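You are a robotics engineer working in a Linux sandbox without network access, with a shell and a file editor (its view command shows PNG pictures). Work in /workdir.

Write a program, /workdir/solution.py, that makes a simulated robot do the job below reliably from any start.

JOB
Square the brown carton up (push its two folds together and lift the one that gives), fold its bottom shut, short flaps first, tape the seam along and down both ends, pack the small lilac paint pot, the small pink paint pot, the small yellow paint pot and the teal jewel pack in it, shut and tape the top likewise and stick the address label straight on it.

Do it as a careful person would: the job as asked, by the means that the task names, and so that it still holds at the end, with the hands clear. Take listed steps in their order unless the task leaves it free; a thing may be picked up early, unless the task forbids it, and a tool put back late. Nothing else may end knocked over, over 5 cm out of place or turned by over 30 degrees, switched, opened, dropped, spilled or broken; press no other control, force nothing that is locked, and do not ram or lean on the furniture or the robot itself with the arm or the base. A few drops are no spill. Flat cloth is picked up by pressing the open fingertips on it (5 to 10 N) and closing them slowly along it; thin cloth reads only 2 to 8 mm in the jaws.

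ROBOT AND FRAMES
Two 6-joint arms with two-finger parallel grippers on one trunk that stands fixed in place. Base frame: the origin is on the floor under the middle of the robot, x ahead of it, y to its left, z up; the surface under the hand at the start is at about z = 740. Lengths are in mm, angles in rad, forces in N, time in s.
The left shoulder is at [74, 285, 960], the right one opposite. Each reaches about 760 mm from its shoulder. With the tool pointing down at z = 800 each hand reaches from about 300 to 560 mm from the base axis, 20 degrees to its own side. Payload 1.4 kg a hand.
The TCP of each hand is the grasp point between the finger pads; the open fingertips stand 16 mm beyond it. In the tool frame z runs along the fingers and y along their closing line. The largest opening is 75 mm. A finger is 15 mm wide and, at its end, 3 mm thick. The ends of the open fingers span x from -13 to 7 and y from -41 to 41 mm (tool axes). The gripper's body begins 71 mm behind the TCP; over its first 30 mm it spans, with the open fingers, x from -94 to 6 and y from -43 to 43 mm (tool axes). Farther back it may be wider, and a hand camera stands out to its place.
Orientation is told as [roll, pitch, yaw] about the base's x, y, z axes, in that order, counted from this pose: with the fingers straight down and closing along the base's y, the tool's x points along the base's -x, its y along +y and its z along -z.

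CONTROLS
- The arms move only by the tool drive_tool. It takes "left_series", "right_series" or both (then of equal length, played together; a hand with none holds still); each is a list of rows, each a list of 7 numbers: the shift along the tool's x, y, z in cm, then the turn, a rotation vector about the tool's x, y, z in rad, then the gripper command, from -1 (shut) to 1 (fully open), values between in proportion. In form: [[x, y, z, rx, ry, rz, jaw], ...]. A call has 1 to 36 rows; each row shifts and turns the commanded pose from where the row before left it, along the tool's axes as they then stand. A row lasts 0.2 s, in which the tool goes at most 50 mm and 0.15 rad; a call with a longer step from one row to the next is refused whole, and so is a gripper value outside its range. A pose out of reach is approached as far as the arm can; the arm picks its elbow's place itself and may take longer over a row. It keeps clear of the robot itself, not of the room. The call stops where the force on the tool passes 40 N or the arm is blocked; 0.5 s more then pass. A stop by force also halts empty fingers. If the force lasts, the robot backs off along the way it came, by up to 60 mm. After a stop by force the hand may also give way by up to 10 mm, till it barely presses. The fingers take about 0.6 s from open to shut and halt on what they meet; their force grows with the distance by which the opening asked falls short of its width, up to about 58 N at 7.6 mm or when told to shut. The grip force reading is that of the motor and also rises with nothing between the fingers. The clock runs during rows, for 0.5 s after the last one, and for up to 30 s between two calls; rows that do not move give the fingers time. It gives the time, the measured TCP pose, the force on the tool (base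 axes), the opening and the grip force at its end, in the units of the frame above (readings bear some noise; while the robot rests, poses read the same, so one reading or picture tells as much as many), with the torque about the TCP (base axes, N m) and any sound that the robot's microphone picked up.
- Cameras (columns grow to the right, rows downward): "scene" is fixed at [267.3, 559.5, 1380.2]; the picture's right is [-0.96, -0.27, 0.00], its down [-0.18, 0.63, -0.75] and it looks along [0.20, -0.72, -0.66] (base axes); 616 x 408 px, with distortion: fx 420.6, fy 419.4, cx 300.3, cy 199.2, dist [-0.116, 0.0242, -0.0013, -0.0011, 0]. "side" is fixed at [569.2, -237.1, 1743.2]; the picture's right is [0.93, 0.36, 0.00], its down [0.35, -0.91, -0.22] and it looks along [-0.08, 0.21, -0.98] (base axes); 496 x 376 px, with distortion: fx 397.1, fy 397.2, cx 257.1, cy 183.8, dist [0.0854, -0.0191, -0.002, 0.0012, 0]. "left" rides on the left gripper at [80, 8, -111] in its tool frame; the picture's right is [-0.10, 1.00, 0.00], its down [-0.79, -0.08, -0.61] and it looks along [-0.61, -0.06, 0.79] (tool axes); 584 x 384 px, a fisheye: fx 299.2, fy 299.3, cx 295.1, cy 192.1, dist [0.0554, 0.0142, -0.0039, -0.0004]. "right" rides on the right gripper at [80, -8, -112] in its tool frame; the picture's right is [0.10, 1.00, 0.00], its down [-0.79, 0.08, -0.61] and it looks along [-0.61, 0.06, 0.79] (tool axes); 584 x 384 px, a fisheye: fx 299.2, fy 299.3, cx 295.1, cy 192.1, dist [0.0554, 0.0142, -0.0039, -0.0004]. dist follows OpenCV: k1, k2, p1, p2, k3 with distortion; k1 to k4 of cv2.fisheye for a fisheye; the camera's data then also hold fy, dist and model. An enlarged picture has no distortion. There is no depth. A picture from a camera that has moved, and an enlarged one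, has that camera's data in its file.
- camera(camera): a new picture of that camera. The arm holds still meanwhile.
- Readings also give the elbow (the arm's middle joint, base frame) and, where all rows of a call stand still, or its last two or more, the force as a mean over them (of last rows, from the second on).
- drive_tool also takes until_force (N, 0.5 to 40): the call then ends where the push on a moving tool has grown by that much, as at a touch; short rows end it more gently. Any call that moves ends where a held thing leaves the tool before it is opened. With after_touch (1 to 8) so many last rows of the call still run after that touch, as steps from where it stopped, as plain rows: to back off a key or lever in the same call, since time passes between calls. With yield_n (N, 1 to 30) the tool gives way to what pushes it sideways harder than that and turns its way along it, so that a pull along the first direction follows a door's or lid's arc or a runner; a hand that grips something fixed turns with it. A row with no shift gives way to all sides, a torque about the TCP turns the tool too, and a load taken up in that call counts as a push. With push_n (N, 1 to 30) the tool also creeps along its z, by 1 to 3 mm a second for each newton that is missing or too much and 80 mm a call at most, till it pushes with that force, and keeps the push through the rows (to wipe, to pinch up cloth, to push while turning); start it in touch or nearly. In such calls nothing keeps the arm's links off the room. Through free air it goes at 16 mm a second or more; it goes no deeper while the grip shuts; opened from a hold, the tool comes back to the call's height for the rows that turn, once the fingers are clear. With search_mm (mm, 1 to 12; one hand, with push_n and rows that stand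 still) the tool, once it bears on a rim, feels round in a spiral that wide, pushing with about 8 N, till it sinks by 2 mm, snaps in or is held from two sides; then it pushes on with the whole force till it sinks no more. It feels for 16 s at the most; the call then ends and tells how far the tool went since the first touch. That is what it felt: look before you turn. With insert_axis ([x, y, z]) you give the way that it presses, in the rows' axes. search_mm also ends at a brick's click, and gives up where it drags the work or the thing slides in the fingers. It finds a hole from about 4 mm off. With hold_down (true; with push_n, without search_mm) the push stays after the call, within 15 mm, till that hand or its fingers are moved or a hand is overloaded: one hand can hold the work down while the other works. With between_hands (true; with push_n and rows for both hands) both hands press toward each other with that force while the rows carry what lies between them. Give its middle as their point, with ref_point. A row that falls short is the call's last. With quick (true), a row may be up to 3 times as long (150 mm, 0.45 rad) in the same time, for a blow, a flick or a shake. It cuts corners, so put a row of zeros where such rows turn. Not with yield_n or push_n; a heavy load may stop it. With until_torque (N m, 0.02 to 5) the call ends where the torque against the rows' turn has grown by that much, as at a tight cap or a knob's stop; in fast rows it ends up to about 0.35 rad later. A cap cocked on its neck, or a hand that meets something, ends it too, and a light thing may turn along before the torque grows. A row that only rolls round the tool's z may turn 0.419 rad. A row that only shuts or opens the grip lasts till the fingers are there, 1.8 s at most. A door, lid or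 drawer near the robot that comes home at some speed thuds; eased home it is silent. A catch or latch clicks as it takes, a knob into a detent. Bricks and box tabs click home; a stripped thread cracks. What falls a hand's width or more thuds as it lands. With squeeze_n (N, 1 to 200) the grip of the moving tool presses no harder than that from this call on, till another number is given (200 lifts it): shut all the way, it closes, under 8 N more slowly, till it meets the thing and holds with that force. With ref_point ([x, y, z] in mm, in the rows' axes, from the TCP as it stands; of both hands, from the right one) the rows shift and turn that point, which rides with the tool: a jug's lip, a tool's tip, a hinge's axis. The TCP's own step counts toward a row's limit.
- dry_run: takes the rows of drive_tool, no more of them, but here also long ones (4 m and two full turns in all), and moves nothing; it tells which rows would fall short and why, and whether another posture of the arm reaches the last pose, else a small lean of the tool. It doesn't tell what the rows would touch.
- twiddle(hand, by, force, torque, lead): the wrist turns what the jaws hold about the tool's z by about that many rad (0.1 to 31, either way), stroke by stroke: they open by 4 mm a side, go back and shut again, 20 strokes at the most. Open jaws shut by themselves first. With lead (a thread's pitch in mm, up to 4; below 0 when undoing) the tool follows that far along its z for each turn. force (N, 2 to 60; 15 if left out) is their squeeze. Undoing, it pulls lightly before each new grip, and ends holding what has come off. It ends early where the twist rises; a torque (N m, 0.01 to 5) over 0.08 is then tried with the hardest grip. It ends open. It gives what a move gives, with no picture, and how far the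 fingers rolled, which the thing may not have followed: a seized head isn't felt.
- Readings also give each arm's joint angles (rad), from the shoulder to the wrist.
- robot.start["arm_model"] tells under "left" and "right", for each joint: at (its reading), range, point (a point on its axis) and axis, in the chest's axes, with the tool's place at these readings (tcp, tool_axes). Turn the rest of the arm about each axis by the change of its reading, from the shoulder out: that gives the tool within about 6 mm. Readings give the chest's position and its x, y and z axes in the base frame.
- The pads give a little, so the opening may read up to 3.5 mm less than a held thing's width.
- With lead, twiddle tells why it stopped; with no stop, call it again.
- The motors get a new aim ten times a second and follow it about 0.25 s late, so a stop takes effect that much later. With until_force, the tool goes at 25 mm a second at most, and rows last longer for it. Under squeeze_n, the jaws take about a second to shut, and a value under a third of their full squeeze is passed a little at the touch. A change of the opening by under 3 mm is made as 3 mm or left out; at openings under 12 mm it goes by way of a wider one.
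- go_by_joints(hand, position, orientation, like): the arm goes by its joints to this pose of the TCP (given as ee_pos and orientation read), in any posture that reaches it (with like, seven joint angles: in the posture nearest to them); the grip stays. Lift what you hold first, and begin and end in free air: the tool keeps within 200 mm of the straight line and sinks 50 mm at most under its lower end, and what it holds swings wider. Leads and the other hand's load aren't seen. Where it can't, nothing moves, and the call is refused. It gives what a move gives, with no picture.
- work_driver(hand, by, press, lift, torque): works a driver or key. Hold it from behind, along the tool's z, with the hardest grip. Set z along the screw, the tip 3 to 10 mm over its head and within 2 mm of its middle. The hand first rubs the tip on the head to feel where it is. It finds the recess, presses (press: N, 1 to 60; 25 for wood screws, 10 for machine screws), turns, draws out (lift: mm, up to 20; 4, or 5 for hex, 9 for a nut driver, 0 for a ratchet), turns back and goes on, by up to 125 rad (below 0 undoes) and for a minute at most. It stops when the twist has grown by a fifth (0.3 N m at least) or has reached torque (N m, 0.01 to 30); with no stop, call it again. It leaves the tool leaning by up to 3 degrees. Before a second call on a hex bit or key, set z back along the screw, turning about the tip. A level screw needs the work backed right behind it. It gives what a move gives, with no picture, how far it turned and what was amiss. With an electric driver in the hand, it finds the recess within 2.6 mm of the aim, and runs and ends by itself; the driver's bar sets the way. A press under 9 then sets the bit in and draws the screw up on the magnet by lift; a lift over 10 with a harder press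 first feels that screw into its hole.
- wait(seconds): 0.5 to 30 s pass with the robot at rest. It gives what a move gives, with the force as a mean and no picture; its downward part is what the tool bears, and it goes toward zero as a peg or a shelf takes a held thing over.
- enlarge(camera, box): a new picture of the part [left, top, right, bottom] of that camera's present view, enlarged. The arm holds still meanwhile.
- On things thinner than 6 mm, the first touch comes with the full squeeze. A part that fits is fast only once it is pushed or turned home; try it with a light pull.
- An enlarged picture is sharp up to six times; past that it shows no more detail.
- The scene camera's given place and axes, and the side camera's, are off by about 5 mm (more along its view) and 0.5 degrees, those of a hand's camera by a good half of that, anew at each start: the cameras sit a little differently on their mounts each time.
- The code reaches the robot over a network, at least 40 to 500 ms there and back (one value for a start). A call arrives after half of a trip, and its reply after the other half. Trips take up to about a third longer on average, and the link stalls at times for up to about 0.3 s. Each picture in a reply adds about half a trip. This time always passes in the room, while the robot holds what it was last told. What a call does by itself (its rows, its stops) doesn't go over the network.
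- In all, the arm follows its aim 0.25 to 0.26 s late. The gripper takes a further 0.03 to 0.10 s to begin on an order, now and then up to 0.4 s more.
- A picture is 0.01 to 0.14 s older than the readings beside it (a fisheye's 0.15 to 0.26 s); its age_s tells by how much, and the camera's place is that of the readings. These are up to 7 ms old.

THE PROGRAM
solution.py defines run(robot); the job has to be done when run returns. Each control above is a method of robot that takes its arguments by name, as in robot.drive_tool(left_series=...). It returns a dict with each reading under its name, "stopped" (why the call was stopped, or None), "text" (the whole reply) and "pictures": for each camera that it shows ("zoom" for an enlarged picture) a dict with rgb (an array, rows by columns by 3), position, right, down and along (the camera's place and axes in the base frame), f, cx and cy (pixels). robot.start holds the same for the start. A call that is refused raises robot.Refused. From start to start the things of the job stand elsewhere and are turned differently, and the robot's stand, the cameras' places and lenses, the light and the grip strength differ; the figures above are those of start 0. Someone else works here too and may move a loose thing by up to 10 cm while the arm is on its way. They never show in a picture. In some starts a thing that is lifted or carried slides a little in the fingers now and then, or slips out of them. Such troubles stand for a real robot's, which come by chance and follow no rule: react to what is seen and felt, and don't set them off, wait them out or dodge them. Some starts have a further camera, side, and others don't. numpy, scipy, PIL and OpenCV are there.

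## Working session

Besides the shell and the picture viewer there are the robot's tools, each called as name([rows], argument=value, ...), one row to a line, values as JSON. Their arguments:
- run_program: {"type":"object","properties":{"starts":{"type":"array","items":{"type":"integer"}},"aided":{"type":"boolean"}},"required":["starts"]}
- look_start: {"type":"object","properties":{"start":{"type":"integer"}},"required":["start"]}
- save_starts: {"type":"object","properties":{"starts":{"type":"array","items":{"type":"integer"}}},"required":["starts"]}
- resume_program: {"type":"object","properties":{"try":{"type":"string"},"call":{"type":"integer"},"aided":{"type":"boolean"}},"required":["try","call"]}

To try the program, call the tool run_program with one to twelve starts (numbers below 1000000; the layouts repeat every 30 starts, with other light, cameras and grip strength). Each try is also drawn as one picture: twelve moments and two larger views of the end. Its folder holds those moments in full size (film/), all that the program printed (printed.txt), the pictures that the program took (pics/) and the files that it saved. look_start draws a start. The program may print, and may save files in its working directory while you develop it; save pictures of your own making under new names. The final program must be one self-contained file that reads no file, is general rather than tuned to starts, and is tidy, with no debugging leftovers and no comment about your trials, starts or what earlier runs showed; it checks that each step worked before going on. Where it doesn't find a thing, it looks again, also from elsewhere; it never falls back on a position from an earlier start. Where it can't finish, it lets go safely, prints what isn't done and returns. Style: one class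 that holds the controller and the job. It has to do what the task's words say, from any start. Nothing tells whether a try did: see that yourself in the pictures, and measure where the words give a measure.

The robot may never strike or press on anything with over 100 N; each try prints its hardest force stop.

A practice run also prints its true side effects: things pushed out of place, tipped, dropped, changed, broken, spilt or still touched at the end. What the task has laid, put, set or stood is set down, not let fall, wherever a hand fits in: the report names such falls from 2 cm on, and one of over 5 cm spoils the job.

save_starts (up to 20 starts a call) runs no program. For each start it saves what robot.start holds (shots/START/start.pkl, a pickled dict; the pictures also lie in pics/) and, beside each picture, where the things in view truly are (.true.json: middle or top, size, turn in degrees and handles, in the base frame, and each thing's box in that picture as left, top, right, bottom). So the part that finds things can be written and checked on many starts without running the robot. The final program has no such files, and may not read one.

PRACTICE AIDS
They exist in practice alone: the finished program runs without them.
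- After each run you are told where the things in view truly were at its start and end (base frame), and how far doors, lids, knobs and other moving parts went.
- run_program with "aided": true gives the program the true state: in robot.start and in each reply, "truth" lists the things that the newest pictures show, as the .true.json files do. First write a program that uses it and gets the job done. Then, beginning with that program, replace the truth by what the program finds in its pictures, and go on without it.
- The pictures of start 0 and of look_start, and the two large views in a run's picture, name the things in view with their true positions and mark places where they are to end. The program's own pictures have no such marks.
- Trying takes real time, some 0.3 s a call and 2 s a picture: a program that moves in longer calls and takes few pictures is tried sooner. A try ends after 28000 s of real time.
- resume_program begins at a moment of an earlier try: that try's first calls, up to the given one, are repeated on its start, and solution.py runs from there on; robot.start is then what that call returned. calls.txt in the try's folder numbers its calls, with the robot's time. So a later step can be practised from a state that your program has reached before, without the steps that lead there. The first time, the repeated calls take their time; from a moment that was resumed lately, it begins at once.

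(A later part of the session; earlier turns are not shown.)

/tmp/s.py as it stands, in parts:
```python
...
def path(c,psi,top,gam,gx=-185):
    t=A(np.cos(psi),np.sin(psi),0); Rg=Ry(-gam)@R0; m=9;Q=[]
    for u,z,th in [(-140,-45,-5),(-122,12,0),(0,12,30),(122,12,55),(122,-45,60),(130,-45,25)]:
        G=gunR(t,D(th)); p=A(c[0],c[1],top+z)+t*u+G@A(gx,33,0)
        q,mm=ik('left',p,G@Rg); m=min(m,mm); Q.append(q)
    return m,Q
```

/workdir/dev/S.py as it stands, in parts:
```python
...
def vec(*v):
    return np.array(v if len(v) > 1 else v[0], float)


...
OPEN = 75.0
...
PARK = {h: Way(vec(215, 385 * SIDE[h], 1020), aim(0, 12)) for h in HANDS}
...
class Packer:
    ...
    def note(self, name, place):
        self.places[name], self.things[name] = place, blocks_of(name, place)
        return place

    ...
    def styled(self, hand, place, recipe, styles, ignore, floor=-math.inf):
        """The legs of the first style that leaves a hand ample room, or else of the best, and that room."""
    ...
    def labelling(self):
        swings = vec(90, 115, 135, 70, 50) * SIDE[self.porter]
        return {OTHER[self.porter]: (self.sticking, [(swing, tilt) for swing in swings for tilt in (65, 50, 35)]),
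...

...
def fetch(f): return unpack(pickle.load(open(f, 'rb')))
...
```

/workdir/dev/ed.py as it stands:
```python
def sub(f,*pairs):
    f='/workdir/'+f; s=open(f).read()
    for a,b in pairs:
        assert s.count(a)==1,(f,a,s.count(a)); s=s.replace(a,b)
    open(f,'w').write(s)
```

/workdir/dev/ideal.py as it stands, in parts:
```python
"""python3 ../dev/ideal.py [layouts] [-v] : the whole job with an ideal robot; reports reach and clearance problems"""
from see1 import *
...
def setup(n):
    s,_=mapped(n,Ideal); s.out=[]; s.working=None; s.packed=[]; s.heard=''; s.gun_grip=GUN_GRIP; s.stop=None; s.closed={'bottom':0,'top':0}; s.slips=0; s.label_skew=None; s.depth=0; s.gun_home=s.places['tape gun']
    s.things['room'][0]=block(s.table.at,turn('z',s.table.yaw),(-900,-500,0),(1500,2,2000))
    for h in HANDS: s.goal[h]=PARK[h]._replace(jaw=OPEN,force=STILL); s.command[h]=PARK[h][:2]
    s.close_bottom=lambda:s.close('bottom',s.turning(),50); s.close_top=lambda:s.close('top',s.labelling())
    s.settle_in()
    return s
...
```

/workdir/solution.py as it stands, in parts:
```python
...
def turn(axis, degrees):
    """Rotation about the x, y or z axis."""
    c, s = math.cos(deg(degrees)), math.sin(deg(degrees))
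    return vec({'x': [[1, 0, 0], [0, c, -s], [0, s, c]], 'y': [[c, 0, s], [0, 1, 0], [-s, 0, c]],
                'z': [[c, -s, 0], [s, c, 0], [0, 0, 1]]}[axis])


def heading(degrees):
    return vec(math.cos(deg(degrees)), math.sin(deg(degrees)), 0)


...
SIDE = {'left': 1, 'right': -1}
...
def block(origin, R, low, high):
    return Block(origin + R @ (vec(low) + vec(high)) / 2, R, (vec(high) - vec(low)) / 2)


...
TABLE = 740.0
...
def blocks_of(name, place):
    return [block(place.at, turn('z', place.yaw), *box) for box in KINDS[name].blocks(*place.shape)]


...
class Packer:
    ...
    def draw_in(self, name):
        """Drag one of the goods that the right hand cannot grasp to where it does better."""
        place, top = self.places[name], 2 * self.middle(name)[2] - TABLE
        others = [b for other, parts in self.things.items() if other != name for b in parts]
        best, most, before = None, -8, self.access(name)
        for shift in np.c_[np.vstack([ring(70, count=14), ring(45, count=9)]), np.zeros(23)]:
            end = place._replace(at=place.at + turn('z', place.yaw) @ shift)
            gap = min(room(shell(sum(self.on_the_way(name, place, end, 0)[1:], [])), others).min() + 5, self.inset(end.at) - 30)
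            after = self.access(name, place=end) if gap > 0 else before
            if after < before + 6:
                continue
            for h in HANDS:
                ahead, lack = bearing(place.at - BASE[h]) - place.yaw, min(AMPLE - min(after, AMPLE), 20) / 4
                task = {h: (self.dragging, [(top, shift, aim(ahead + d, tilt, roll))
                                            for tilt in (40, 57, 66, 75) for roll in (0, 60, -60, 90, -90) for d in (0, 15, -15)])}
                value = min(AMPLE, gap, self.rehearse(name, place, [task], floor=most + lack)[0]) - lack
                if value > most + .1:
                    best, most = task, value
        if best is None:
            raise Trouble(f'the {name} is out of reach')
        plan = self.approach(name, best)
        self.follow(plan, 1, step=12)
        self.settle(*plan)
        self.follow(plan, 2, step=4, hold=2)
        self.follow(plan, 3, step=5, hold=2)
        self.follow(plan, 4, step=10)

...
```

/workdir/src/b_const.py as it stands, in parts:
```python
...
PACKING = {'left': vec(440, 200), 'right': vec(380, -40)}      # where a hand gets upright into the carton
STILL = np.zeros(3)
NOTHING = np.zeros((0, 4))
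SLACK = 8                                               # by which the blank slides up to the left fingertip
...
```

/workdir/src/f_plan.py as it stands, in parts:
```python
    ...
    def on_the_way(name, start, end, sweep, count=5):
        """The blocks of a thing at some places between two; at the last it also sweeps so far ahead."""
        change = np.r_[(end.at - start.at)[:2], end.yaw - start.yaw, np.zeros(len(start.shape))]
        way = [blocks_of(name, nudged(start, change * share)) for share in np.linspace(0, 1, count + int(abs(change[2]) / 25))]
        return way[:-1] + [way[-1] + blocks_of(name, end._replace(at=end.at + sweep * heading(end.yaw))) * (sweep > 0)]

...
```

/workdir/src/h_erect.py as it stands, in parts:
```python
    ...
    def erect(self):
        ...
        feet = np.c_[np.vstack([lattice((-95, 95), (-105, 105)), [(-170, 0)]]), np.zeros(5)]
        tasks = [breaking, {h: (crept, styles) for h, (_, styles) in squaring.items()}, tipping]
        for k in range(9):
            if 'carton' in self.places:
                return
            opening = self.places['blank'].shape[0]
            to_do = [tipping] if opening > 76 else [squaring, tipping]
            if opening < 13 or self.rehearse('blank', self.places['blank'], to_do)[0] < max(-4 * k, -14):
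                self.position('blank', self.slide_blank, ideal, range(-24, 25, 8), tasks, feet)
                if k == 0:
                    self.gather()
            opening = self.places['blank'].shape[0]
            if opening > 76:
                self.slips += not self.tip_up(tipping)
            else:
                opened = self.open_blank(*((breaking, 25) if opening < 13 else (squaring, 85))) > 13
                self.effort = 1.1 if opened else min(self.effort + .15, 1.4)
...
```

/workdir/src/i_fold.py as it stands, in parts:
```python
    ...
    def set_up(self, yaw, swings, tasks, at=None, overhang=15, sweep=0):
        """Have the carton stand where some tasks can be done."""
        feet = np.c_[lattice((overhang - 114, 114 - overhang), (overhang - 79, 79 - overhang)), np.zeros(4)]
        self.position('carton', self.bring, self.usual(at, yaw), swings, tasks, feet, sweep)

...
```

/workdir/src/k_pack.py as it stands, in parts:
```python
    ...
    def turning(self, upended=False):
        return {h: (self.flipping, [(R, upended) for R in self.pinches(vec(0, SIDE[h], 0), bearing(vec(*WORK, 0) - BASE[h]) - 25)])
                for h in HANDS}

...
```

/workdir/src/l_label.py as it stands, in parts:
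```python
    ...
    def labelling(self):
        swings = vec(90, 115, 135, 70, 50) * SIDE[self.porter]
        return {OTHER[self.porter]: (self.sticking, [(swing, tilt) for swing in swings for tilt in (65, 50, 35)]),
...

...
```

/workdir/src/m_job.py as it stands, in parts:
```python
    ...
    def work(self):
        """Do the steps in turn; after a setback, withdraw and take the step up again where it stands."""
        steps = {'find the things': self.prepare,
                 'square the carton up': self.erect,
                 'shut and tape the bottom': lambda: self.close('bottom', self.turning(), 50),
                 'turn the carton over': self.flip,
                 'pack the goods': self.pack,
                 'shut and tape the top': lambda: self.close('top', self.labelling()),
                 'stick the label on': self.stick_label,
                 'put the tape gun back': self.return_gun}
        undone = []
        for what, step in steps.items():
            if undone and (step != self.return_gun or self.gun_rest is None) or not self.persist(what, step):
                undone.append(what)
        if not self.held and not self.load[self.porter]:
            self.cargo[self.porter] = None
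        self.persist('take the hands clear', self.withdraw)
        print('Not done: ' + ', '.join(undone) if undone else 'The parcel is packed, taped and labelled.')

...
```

View /workdir/v/a.png

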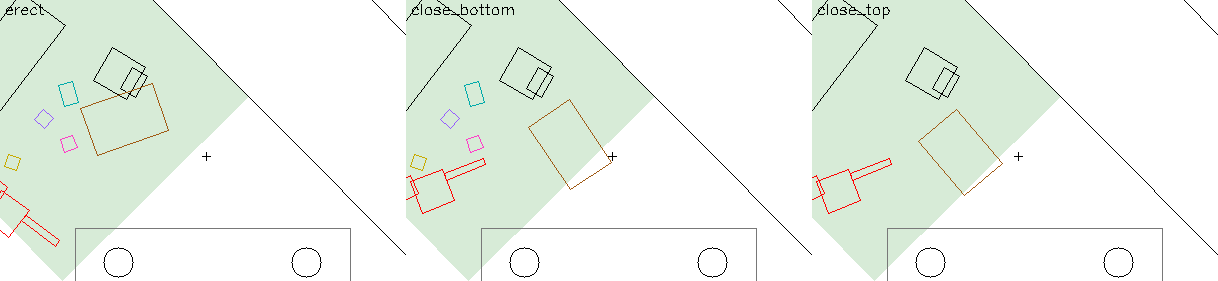

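```bash
cd /workdir; grep -n "sweep" src/*.py | cut -c1-200; cd v; cat > t15b.py <<'EOF'
import sys; sys.path.insert(0,'../dev')
from ideal import *
s=setup(15); s.__dict__.update(fetch('s15_label.pkl'))
for x,y,yaw,skew in ((412,205,40,-22),(412,205,40,-33),(460,150,25,-22),(460,150,10,-22),(460,150,10,-33),(480,130,0,-22)):
    p=s.note('carton',s.places['carton']._replace(at=vec(x,y,0),yaw=yaw)); s.label_skew=skew; s.goal['right']=PARK['right']._replace(jaw=OPEN)
    legs,v=s.styled('left',p,*s.labelling()['left'],['carton']); s.goal['left']=legs[1][-1]; o=f'{x},{y},{yaw},{skew} porter {min(v,14):.0f}:'
    for sw in (30,50,70,90,115,135):
        o+=f' {sw}:'+'/'.join('%.0f'%min(s.styled('right',p,s.sticking,[(sw,t)],['carton'])[1],14) for t in (65,50,35))
    print(o)
EOF
python3 t15b.py
```

```text
src/f_plan.py:30:    def on_the_way(name, start, end, sweep, count=5):
src/f_plan.py:31:        """The blocks of a thing at some places between two; at the last it also sweeps so far ahead."""
src/f_plan.py:34:        return way[:-1] + [way[-1] + blocks_of(name, end._replace(at=end.at + sweep * heading(end.yaw))) * (sweep > 0)]
src/f_plan.py:66:    def choose_station(self, name, ideal, swings, tasks, feet, sweep, bonus, reach=150):
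src/f_plan.py:80:                way = self.on_the_way(name, now, place, sweep)
src/g_goods.py:217:    def position(self, name, mover, ideal, swings, tasks, feet, sweep=0):
src/g_goods.py:220:            station, stop = self.choose_station(name, ideal, swings, tasks, feet, sweep, bonus)
src/g_goods.py:221:            way = self.on_the_way(name, self.places[name], stop, 0, 9) + self.on_the_way(name, stop, station, sweep, 9)
src/i_fold.py:56:    def set_up(self, yaw, swings, tasks, at=None, overhang=15, sweep=0):
src/i_fold.py:59:        self.position('carton', self.bring, self.usual(at, yaw), swings, tasks, feet, sweep)
src/i_fold.py:173:    def fold_longs(self, later, sweep):
src/i_fold.py:177:            self.set_up(28, range(-12, 19, 6), [task, *later], sweep=sweep)
src/j_tape.py:317:    def close(self, end, later, sweep=0):
src/j_tape.py:319:        steps = self.fold_shorts, lambda: self.fold_longs([self.taping(), later], sweep), self.tape
src/k_pack.py:50:                    self.set_up(25, range(-24, 25, 6), [self.turning()], sweep=50)
412,205,40,-22 porter 14: 30:-59/-120/-186 50:-56/-144/-202 70:-143/-187/-229 90:-232/-248/-265 115:-339/-324/-312 135:-392/-370/-344
412,205,40,-33 porter 14: 30:-54/-120/-186 50:-41/-144/-202 70:-143/-187/-229 90:-232/-248/-265 115:-339/-324/-312 135:-392/-370/-344
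460,150,25,-22 porter 14: 30:-56/-106/-173 50:-54/-122/-184 70:-107/-158/-207 90:-184/-213/-240 115:-302/-292/-288 135:-363/-344/-322
460,150,10,-22 porter 14: 30:-54/-107/-174 50:-51/-109/-176 70:-38/-131/-190 90:-128/-174/-217 115:-241/-250/-262 135:-325/-311/-299
460,150,10,-33 porter 9: 30:-56/-107/-174 50:-40/-109/-176 70:-28/-131/-190 90:-128/-174/-217 115:-241/-250/-262 135:-325/-311/-299
480,130,0,-22 porter 14: 30:-53/-109/-175 50:-50/-104/-172 70:-37/-120/-182 90:-105/-156/-205 115:-205/-226/-247 135:-299/-290/-285
```

```bash
cd /workdir; python3 - <<'EOF'
import sys,re; sys.path.insert(0,'dev')
from ed import sub
sub('src/l_label.py',("vec(90, 115, 135, 70, 50)","vec(90, 115, 135, 70)"),("self.set_up(25, range","self.set_up(-25 * SIDE[self.porter], range"))
sub('src/f_plan.py',('''    def on_the_way(name, start, end, sweep, count=5):
        """The blocks of a thing at some places between two; at the last it also sweeps so far ahead."""''','''    def on_the_way(name, start, end, sweep=(), count=5):
        """The blocks of a thing at some places between two; at the last also those that it is going to sweep."""'''),
 ("blocks_of(name, end._replace(at=end.at + sweep * heading(end.yaw))) * (sweep > 0)]","[block(end.at, turn('z', end.yaw), *box) for box in sweep]]"))
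sub('src/g_goods.py',("tasks, feet, sweep=0):","tasks, feet, sweep=()):"),("stop, 0, 9)","stop, (), 9)"),("self.on_the_way(name, place, end, 0)","self.on_the_way(name, place, end)"))
sub('src/i_fold.py',("overhang=15, sweep=0","overhang=15, sweep=()"))
sub('src/j_tape.py',("later, sweep=0","later, sweep=()"))
sub('src/k_pack.py',("sweep=50","sweep=ROLLED"))
sub('src/h_erect.py',("range(-24, 25, 8), tasks, feet)","range(-24, 25, 8), tasks, feet, TIPPED)"))
sub('src/m_job.py',("self.turning(), 50)","self.turning(), ROLLED)"))
sub('src/b_const.py',("STILL = np.zeros(3)\n","TIPPED = [((-114, -164, TABLE), (114, -6, 993))]        # what the blank fills once it is stood up\nROLLED = [((-64, -79, TABLE), (164, 79, 920))]          # and the carton as it is turned over\nSTILL = np.zeros(3)\n"))
sub('dev/ideal.py',("s.turning(),50)","s.turning(),ROLLED)"))
EOF
./build.sh; cp v/final_121.py solution.py; cd v; export OMP_NUM_THREADS=1; timeout 570 python3 ../dev/ideal.py 15 24 0 7 | sed 's/  ![a-z_]* r:room-[0-9]*;//g' | cut -c1-1000
```

```text
== 15: sim 1315 cpu 56: erect(387 280 101°)14 via(330 411 101°) cpu8; reloc yellow(490 129>380 640); reloc lilac(525 215>540 500); erect(412 280 101°)12; reloc jewel(616 121>400 500); reloc pink(725 104>280 520);  !stand_by l:blank-11; horts(437 130 95°)0; horts(437 130 95°)0 stay; longs(437 155 34°)5; 0.8; longs(437 155 34°)5 stay; y_gun(437 155 34°)5 stay; h_gun(304 665 104°)14 via(326 710 104°) cpu8; reloc pink(280 520>480 420); reloc jewel(400 500>440 540); pack(440 200 -19°)14; pack(440 200 -2°)14; 0.2; 0.5; 0.2; 1.0; horts(487 105 90°)4; 0.4; 0.2; 0.8; horts(487 105 90°)4 stay; longs(412 180 28°)4 cpu4; 0.6; longs(412 180 28°)4 stay; label(462 155 -31°)14; FAILED stick_label Trouble('the left hand cannot get at the label') [('stick_label',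 2582), ('peel', 2561), ('approach', 33), ('approach', 1436)]
== 24: sim 1137 cpu 23: erect(425 6 103°)14; horts(400 20 90°)14; longs(400 20 28°)14; 0.8; h_gun(408 465 70°)14; pack(380 -15 35°)14; pack(380 -15 52°)14; 0.4; 0.3; 0.8; horts(500 20 85°)14; longs(400 20 28°)14; 0.8
== 0: sim 1170 cpu 33: erect(375 30 87°)14 cpu13; reloc lilac(460 -258>460 -380); reloc yellow(529 -183>440 -300); longs(400 20 28°)14; 0.8; h_gun(408 464 70°)14; pack(380 -40 35°)14; pack(380 -40 52°)14; 0.4; 0.9; horts(500 20 85°)14; longs(400 20 28°)14; 0.8
== 7: sim 1142 cpu 28: erect(375 56 103°)11; horts(400 4 90°)14; longs(400 4 22°)14; 0.9; h_gun(408 414 78°)14; pack(380 -56 35°)14; pack(380 -56 52°)14; 0.4; 0.9; horts(500 54 85°)10;  !fold_shorts[3] l:arm-31 r:arm-31; longs(400 4 22°)14; 0.8;  !draw_longs[4] l:cmdarm-1 r:cmdarm-1
```

```bash
cd /workdir; cmp solution.py v/final_121.py && echo same; wc -l solution.py src/*.py; cat build.sh
```

```text
same
  2641 solution.py
   274 src/a_math.py
    89 src/b_const.py
   317 src/b_see.py
   320 src/c_motion.py
   190 src/d_calib.py
   145 src/e_find.py
   128 src/f_plan.py
   226 src/g_goods.py
   165 src/h_erect.py
   185 src/i_fold.py
   333 src/j_tape.py
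   142 src/k_pack.py
    85 src/l_label.py
    63 src/m_job.py
     4 src/z_run.py
  5307 total
#!/bin/bash
# build.sh [experiment.py] : solution.py = src/* (+ dev tail + experiment); dev/S.py = importable copy
cd /workdir
cat src/[a-y]_*.py dev/tail.py > dev/S.py
if [ -n "$1" ]; then cat dev/S.py "$1" > solution.py; else cat src/[a-z]_*.py > solution.py; fi
python3 -m py_compile solution.py
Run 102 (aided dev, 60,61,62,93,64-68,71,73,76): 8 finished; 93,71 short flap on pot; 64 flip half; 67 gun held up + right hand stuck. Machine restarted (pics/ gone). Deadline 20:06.
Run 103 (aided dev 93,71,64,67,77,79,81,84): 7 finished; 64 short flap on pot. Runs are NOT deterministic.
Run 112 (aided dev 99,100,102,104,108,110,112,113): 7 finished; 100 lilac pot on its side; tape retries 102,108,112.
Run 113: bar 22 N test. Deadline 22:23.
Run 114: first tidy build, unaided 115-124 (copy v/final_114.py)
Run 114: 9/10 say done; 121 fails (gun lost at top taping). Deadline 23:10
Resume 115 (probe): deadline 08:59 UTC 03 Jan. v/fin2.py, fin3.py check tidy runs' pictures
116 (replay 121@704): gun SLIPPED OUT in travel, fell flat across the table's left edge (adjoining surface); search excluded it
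```

```bash
cd /workdir; cat src/l_label.py; cat src/m_job.py
```

```text
    # ------------------------------------------------------------ the label

    def stacked(self, swing, tilt):
        """The porter's tool axes with one finger over the other, swung to the left about their closing line."""
        return aim(0, tilt, 90 * SIDE[self.porter]) @ turn('y', swing * SIDE[self.porter])

    def peeling(self, hand, swing, tilt):
        """The fingers take the end that stands off the feeder and draw the label up."""
        def tips(x, z, jaw):
            return tip_at(vec(x - 43, 0, 815 + z), self.stacked(swing, tilt), jaw=jaw)

        return ([tips(-36, 12, 30)], [tips(-26, 0, 30)], [tips(0, 0, 30)],
                [tips(x, z, 0) for x, z in ((3, 20), (8, 45), (14, 75), (14, 125))])

    def sticking(self, hand, swing, tilt):
        """The label's free end touches the top first; the other hand's fingertip presses it down toward the porter."""
        aside = LABEL_ASIDE * SIDE[self.porter]

        def held(x, z, jaw=0):
            return tip_at(vec(x, aside, RIM['top'] + 1.7 + z), self.stacked(swing, tilt), jaw=jaw)

        def finger(x, y, z, force=0):
            return tip_at(vec(x, y + aside, RIM['top'] + 3.7 + z), aim(swing, tilt), -force * UP)

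        def dabs(*spots):
            return [finger(*spot, z, force) for spot in spots for z, force in ((14, 0), (3, 0), (0, 6), (0, 6), (3, 0), (14, 0))]

        if hand != self.porter:
            return ([finger(46, 0, 150)], [finger(46, 0, 40)] + dabs((46, 0), (28, 0), (10, 0))[:-2],
                    dabs((10, 0), (-10, 0), (-28, 0), (-44, 0), *lattice((-44, -14, 16, 46), (23, -23)))[4:] + [finger(46, -23, 60)])
        return ([held(-10, 125)], [held(-10, 72), held(-22, 52), held(-33, 28), held(-40, 6)],
                [held(-40, 12, 14)] * 4 + [held(-75, 16, 14), held(-120, 50, 14)])

    def labelling(self):
        swings = vec(90, 115, 135, 70) * SIDE[self.porter]
        return {OTHER[self.porter]: (self.sticking, [(swing, tilt) for swing in swings for tilt in (65, 50, 35)]),
                self.porter: (self.sticking, [(self.label_skew or 0, 55)])}

    def label_on_feeder(self):
        return fit([self.look(name) for name in self.fixed], KINDS['label'].model, self.places['label'], (1, 1)).match > .4

    def peel(self):
        """Take the label off its feeder, and note by how much the fingers are swung from its length."""
        task = {self.porter: (self.peeling, [(swing, tilt) for swing in (0, -11, 11, -22, 22, -33, 33) for tilt in (65, 55, 75, 48)])}
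        self.clear_for('label', task)
        for _ in range(3):
            plan, place = self.approach('label', task), self.places['label']
            self.follow(plan, 1, step=8)
            self.settle(self.porter)
            self.follow(plan, 2, step=6)
            self.settle(self.porter)
            self.grip(self.porter, 0, squeeze_n=200)
            self.label_skew = math.degrees(math.asin(self.pose(self.porter)[1][:, 2] @ heading(place.yaw + 90)))
            self.follow(plan, 3, step=5, hold=4)
            self.cargo[self.porter] = np.vstack([beads(4, (x, 0, 16), (x, y, z)) for x in (-38, 38) for y, z in ((0, 115), (-80, 75))])
            self.travel(hold=4, **{self.porter: carried(self.places['carton'], self.sticking(self.porter, self.label_skew, 55)[0])[0]})
            if not self.label_on_feeder():
                return
            self.cargo[self.porter] = self.label_skew = None
        raise Trouble('the label does not come off its feeder')

    def stick_label(self):
        if self.cargo[self.porter] is None:
            if self.label_skew is not None and not self.label_on_feeder():
                raise Trouble('there is no second label to put it right with')
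            self.label_skew = None
            self.set_up(-25 * SIDE[self.porter], range(-24, 25, 6), [self.labelling()])
            self.peel()
        task, helper = self.labelling(), OTHER[self.porter]
        plan = self.approach('carton', {self.porter: task[self.porter]})
        self.settle(self.porter)
        self.follow(plan, 1, [self.porter], step=5, hold=1)
        self.cargo[self.porter] = None
        plan[helper] = self.styled(helper, self.places['carton'], *task[helper], ['carton'])[0]
        self.travel(**{helper: plan[helper][0][0]})
        self.follow(plan, 1, [helper], step=7, hold=1)
        self.follow(plan, 2, [self.porter], step=5)
        self.follow(plan, 2, [helper], step=8)
        carton = self.inspect('carton')
        wanted = Place(carton.at + turn('z', carton.yaw) @ vec(0, LABEL_ASIDE * SIDE[self.porter], RIM['top'] + 2 - 815.5), carton.yaw)
        stuck = fit(self.pictures_of(self.middle('carton')), KINDS['label'].model, wanted, (12, 6))
        if stuck.match < .3 or abs(stuck.yaw - carton.yaw) > 10:
            raise Trouble('the label does not lie straight on the carton')


    # ------------------------------------------------------------ the whole job

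    def prepare(self):
        """Calibrate the arms and cameras, and find everything."""
        if self.table is None or not self.places:
            self.begin()
            shots = self.survey()
            self.swing_to(**PARK)
            self.calibrate(shots)
            self.map_table(shots)
        for name in ('blank', 'tape gun', 'label', *GOODS):
            if name not in self.places:
                self.seek(name)
        self.gun_home = self.places['tape gun']
        self.settle_in()

    def settle_in(self):
        """Where the table is set far to the left, the work moves in from its edge and the left hand packs."""
        self.inward = max(100 - self.inset(vec(*WORK, 0)), 0) * heading(self.table.yaw + 30)
        self.porter = 'right' if self.inset(vec(*PACKING['right'], 0)) > 0 else 'left'

    def withdraw(self):
        """Stop pressing, set down what the hands hold, and take them clear."""
        self.move(**dict.fromkeys(HANDS, Way(force=STILL)), hold=2)
        if self.load['left']:
            self.stand_by('right')
            self.lay_gun(self.gun_rest or self.gun_home)
        if self.held:
            self.set_down()
        for h in HANDS:
            self.stand_by(h)

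    def work(self):
        """Do the steps in turn; after a setback, withdraw and take the step up again where it stands."""
        steps = {'find the things': self.prepare,
                 'square the carton up': self.erect,
                 'shut and tape the bottom': lambda: self.close('bottom', self.turning(), ROLLED),
                 'turn the carton over': self.flip,
                 'pack the goods': self.pack,
                 'shut and tape the top': lambda: self.close('top', self.labelling()),
                 'stick the label on': self.stick_label,
                 'put the tape gun back': self.return_gun}
        undone = []
        for what, step in steps.items():
            if undone and (step != self.return_gun or self.gun_rest is None) or not self.persist(what, step):
                undone.append(what)
        if not self.held and not self.load[self.porter]:
            self.cargo[self.porter] = None
        self.persist('take the hands clear', self.withdraw)
        print('Not done: ' + ', '.join(undone) if undone else 'The parcel is packed, taped and labelled.')

    def persist(self, what, step, tries=3):
        for _ in range(tries):
            try:
                if self.upset:
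                    self.withdraw()
                self.upset = False
                step()
                return True
            except Exception as trouble:
                print(f'Trying to {what}: {trouble}')
                self.upset = True
        return False
```

```bash
cd /workdir; cat src/f_plan.py; cat src/b_const.py
```

```text
    # ------------------------------------------------------------ planning
    # A recipe gives, for a hand and a style, some legs: lists of ways in the frame of the thing worked on.
    # A task holds a recipe and the styles to choose from for each hand that takes part.

    def styled(self, hand, place, recipe, styles, ignore, floor=-math.inf):
        """The legs of the first style that leaves a hand ample room, or else of the best, and that room."""
        best = None
        for style in styles:
            legs = [carried(place, leg) for leg in recipe(hand, *style)]
            value = self.ease(hand, sum(legs, []), ignore, floor)
            if value > floor:
                best, floor = legs, value
            if floor >= AMPLE:
                break
        return best, floor

    def rehearse(self, name, place, tasks, ignore=(), floor=-math.inf):
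        """The least room that some tasks leave with the thing at that place, and the spheres that the arms pass."""
        least, passed = math.inf, [NOTHING]
        for task in tasks:
            for h, (recipe, styles) in task.items():
                legs, value = self.styled(h, place, recipe, styles, (name, 'table', *HANDS, *ignore), floor)
                if legs is None:
                    return floor, None
                least = min(least, value)
                passed += [self.spheres(h, self.solve(h, way)[0], way) for way in sum(legs, [])]
        return least, np.vstack(passed)

    @staticmethod
    def on_the_way(name, start, end, sweep=(), count=5):
        """The blocks of a thing at some places between two; at the last also those that it is going to sweep."""
        change = np.r_[(end.at - start.at)[:2], end.yaw - start.yaw, np.zeros(len(start.shape))]
        way = [blocks_of(name, nudged(start, change * share)) for share in np.linspace(0, 1, count + int(abs(change[2]) / 25))]
        return way[:-1] + [way[-1] + [block(end.at, turn('z', end.yaw), *box) for box in sweep]]

    def in_the_way(self, passed, blocks):
        """Those of the goods that stand in the way of some spheres and blocks, the nearest first."""
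        names = [name for name in GOODS if name in self.things and
                 min(room(passed, self.things[name]).min(), room(shell(self.things[name]), blocks).min(initial=99)) < 10]
        return sorted(names, key=lambda name: norm(self.middle(name) - BASE['right']))

    def footing(self, place, feet):
        """How far the points on which a thing has to rest lie inside the table's edges.

        Where the work has had to move in from the edge, an overhang counts less as long as the middle is well borne.
        """
        lack = AMPLE - self.inset(place.at + feet @ turn('z', place.yaw).T).min()
        return AMPLE - lack / (1 + norm(self.inward) / 40 * (self.inset(place.at + feet.mean(0) @ turn('z', place.yaw).T) > 55))

    def passage(self, name, end, fixtures, feet):
        """The room that a thing has on its way to a place, and its first stop: that place, or one clear of an obstacle."""
        def room_between(a, b):
            first, *rest = (room(np.c_[at + own[:, :3] @ turn('z', yaw).T, own[:, 3]], fixtures)
                            for at, yaw in zip(np.linspace(a.at, b.at, 14), np.linspace(a.yaw, b.yaw, 14)))
            return AMPLE + 2 * (np.min(rest, 0) - np.minimum(first, 14)).min()

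        now = self.places[name]
        own = shell(blocks_of(name, now._replace(at=STILL, yaw=0)), 8)
        best = room_between(now, end), end
        for shift, yaw in itertools.product(np.vstack([(0, 0), ring(45, count=8), ring(85, count=8)]), (end.yaw, now.yaw)):
            stop = now._replace(at=now.at + vec(*shift, 0), yaw=yaw)
            if best[0] < AMPLE - 6 and self.footing(stop, feet) > -10 and room_between(now, stop) > AMPLE - 2:
                best = max(best, (min(AMPLE, room_between(stop, end)) - 4, stop), key=lambda way: way[0])
        return best

    def choose_station(self, name, ideal, swings, tasks, feet, sweep, bonus, reach=150):
        """A place near the ideal one at which a thing stands firm and the tasks can be done, and the first stop on the way."""
        now = self.places[name]
        fixtures = [CHEST] + [b for other, blocks in self.things.items() if other not in (name, *GOODS) for b in blocks]
        steps = np.arange(-reach, reach + 1, 25)
        wishes = [(math.hypot(x, y, 3 * swing), now._replace(at=ideal.at + vec(x, y, 0), yaw=ideal.yaw + swing))
                  for x, y, swing in itertools.product(steps, steps, swings) if math.hypot(x, y) <= reach]
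        if min(swings) - 8 < now.yaw - ideal.yaw < max(swings) + 8:
            wishes.append((math.hypot(norm(now.at - ideal.at), 3 * (now.yaw - ideal.yaw)) - bonus, now))
        best, least = None, 600
        for cost, place in sorted(wishes, key=lambda wish: wish[0]):
            floor = AMPLE - (least - cost) / 15
            value = min(AMPLE, self.footing(place, feet))
            if value > floor:
                way = self.on_the_way(name, now, place, sweep)
                value = min(value, room(shell(way[-1]), fixtures).min() + 5)
            if value > floor:
                left, passed = self.rehearse(name, place, tasks, GOODS, floor)
                value = min(value, left)
            if value > floor:
                left, stop = self.passage(name, place, fixtures, feet)
                cost += 15 * (AMPLE - min(value, left)) + 50 * len(self.in_the_way(passed, sum(way, [])))
                if cost < least:
                    best, least = (place, stop), cost
        if best is None:
            raise Trouble(f'there is no room on the table to work on the {name}')
        return best

    def approach(self, name, task, ignore=()):
        """Take the hands to the start of a task and look again from there; returns each hand's legs."""
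        for _ in range(4):
            place, plan = self.places[name], {}
            for h, (recipe, choice) in task.items():
                plan[h], value = self.styled(h, place, recipe, choice, (name, 'table', *HANDS, *ignore))
                if value < -15:
                    raise Trouble(f'the {h} hand cannot get at the {name}')
            for h in HANDS:
                if h not in task and self.cargo[h] is None:
                    self.stand_by(h)
            try:
                self.travel(hold=4, **{h: legs[0][0] for h, legs in plan.items()})
            except HeldUp:
                self.locate(name, [h for h in HANDS if self.cargo[h] is None])
                continue
            now = self.track(self.pictures_of(self.middle(name)), name)
            if now is None:
                now = self.inspect(name, [h for h in HANDS if self.cargo[h] is None])
                if norm(now.at - place.at) < 8 and abs(now.yaw - place.yaw) < 4:
                    self.travel(**{h: legs[0][0] for h, legs in plan.items()})
            self.note(name, now)
            if norm(now.at - place.at) < 8 and abs(now.yaw - place.yaw) < 4:
                return self.moved_along(plan, place, now)
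        raise Trouble(f'the {name} does not stay put')

    @staticmethod
    def moved_along(plan, old, new):
        change = Place(new.at - turn('z', new.yaw - old.yaw) @ old.at, new.yaw - old.yaw)
        return {h: [carried(change, leg) for leg in legs] for h, legs in plan.items()}

    def follow(self, plan, leg, hands=HANDS, **options):
        """Play one leg of a plan."""
        return self.move(**{h: legs[leg] for h, legs in plan.items() if h in hands}, **options)

# ---------------------------------------------------------------- hands and things

GOODS = ('lilac pot', 'pink pot', 'yellow pot', 'jewel pack')
OPEN = 75.0
FINGERTIPS = vec([7, -38.5, 15.3], [7, 38.5, 15.3])     # as a hand camera sees the open ones
TIP_CORNERS = vec([(x, y, 16) for x in (-4, 7) for y in (-2.5, 2.5)])
CHEST = block(np.zeros(3), np.eye(3), (-200, -440, 780), (168, 440, 865))
SHOULDER = {h: block(BASE[h], np.eye(3), (-52, -52, -100), (52, 52, 70)) for h in HANDS}
PARK = {h: Way(vec(215, 385 * SIDE[h], 1020), aim(0, 12)) for h in HANDS}
SURVEY = {
    'left': [[.43, .52, 1.35, .71, 2.29, -.28], [.65, -.37, 2.29, .6, 2.1, -1.39],
             [.18, .41, 2.66, -1.34, 1.64, -1.84], [-.17, -.12, 1.73, 1.08, 1.18, .99],
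             [.74, -.3, 2.6, .19, 2.13, 1.3], [-.15, .57, 2.24, -.96, .66, 1.5],
             [-.41, -.43, 2.53, .67, .66, -.94], [-.28, .81, 1.29, .96, .31, -.84]],
    'right': [[-.17, .23, 2.06, .7, .53, .36], [.07, .01, 2.75, -.88, .53, 1.69],
              [.59, -.4, 2.08, .74, 1.48, 1.54], [0, 1, .95, 1.09, .37, .18],
              [-.43, -.14, 2.86, -.68, .49, -1.89], [.83, -.01, 2.78, -.66, 2.13, -1.55],
              [-.12, -.2, 1.81, 1.11, 1.12, -1.8], [.4, .47, 1.1, .95, 1.68, -.52]]}
# Spread of the errors: shift and turn of a fixed camera or an arm's base; for an arm also its
# joint offsets and the shift and turn of its camera.
HAND_SPREAD = vec([6] * 3 + [.008, .008, .002] + [.015] * 3 + [.04] * 3 + [3] * 3 + [.005] * 3)
FIXED_SPREAD = vec([7] * 3 + [.009] * 3)


WORK = vec(400, 20)                                     # where both arms work best
PACKING = {'left': vec(440, 200), 'right': vec(380, -40)}      # where a hand gets upright into the carton
TIPPED = [((-114, -164, TABLE), (114, -6, 993))]        # what the blank fills once it is stood up
ROLLED = [((-64, -79, TABLE), (164, 79, 920))]          # and the carton as it is turned over
STILL = np.zeros(3)
NOTHING = np.zeros((0, 4))
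SLACK = 8                                               # by which the blank slides up to the left fingertip
LABEL_ASIDE = 30                                        # from the seam to the label's middle
BAR = 22                                                # N with which a hand holds the carton down for taping
STEEP = 30                                              # greatest tilt of a grasp that suits the packing
AMPLE = 14                                              # mm of room that are enough for any move


def tip_at(point, R, force=STILL, jaw=0):
    return Way(vec(point) - 16 * R[:, 2], R, jaw, vec(force))


def touch(point, R, toward, force=STILL, jaw=0):
    """The way whose fingertip bears on a face at the point, coming at it along toward."""
    weight = np.exp(TIP_CORNERS @ (toward @ R) / 1.5)
    return Way(vec(point) - R @ (weight @ TIP_CORNERS / weight.sum()), R, jaw, vec(force))


def shifted(way, shift, **changes):
    return way._replace(p=way.p + shift, **changes)


def carried(place, ways):
    """Ways given in a thing's frame, in the base frame."""
    G = turn('z', place.yaw)
    return [way._replace(p=place.at + G @ way.p, R=G @ way.R, force=G @ way.force) for way in ways]


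def towed(way, start, end, drag=0):
    """Ways that take a hand along with a thing from one place to another, in the frame of the first."""
    shift, swing = (end.at - start.at) @ turn('z', start.yaw), end.yaw - start.yaw
    ways = [carried(Place(shift * share, swing * share), [way])[0] for share in np.linspace(0, 1, 5)]
    return [w._replace(force=w.force + drag * unit(ways[-1].p - way.p + 1e-6)) for w in ways]


def hinged(inward, angle):
    """For a flap folded inward by an angle: the direction from its hinge to its edge, and that of folding on."""
    sin, cos = math.sin(deg(angle)), math.cos(deg(angle))
    return inward * sin + UP * cos, inward * cos - UP * sin


def beside(R, out):
    """Whether a shut hand with its fingertip on a wall keeps clear of that wall."""
    spheres = gripper(0)
    points = (spheres[:, :3] - 16 * UP) @ R.T
    return (points @ out - spheres[:, 3] + 7 > .12 * norm(points)).all()


class Trouble(Exception):
    """A step cannot be done."""


class HeldUp(Trouble):
    """An arm does not get to where it should go."""


class Slipped(Trouble):
    """A hand has lost what it was carrying."""
```

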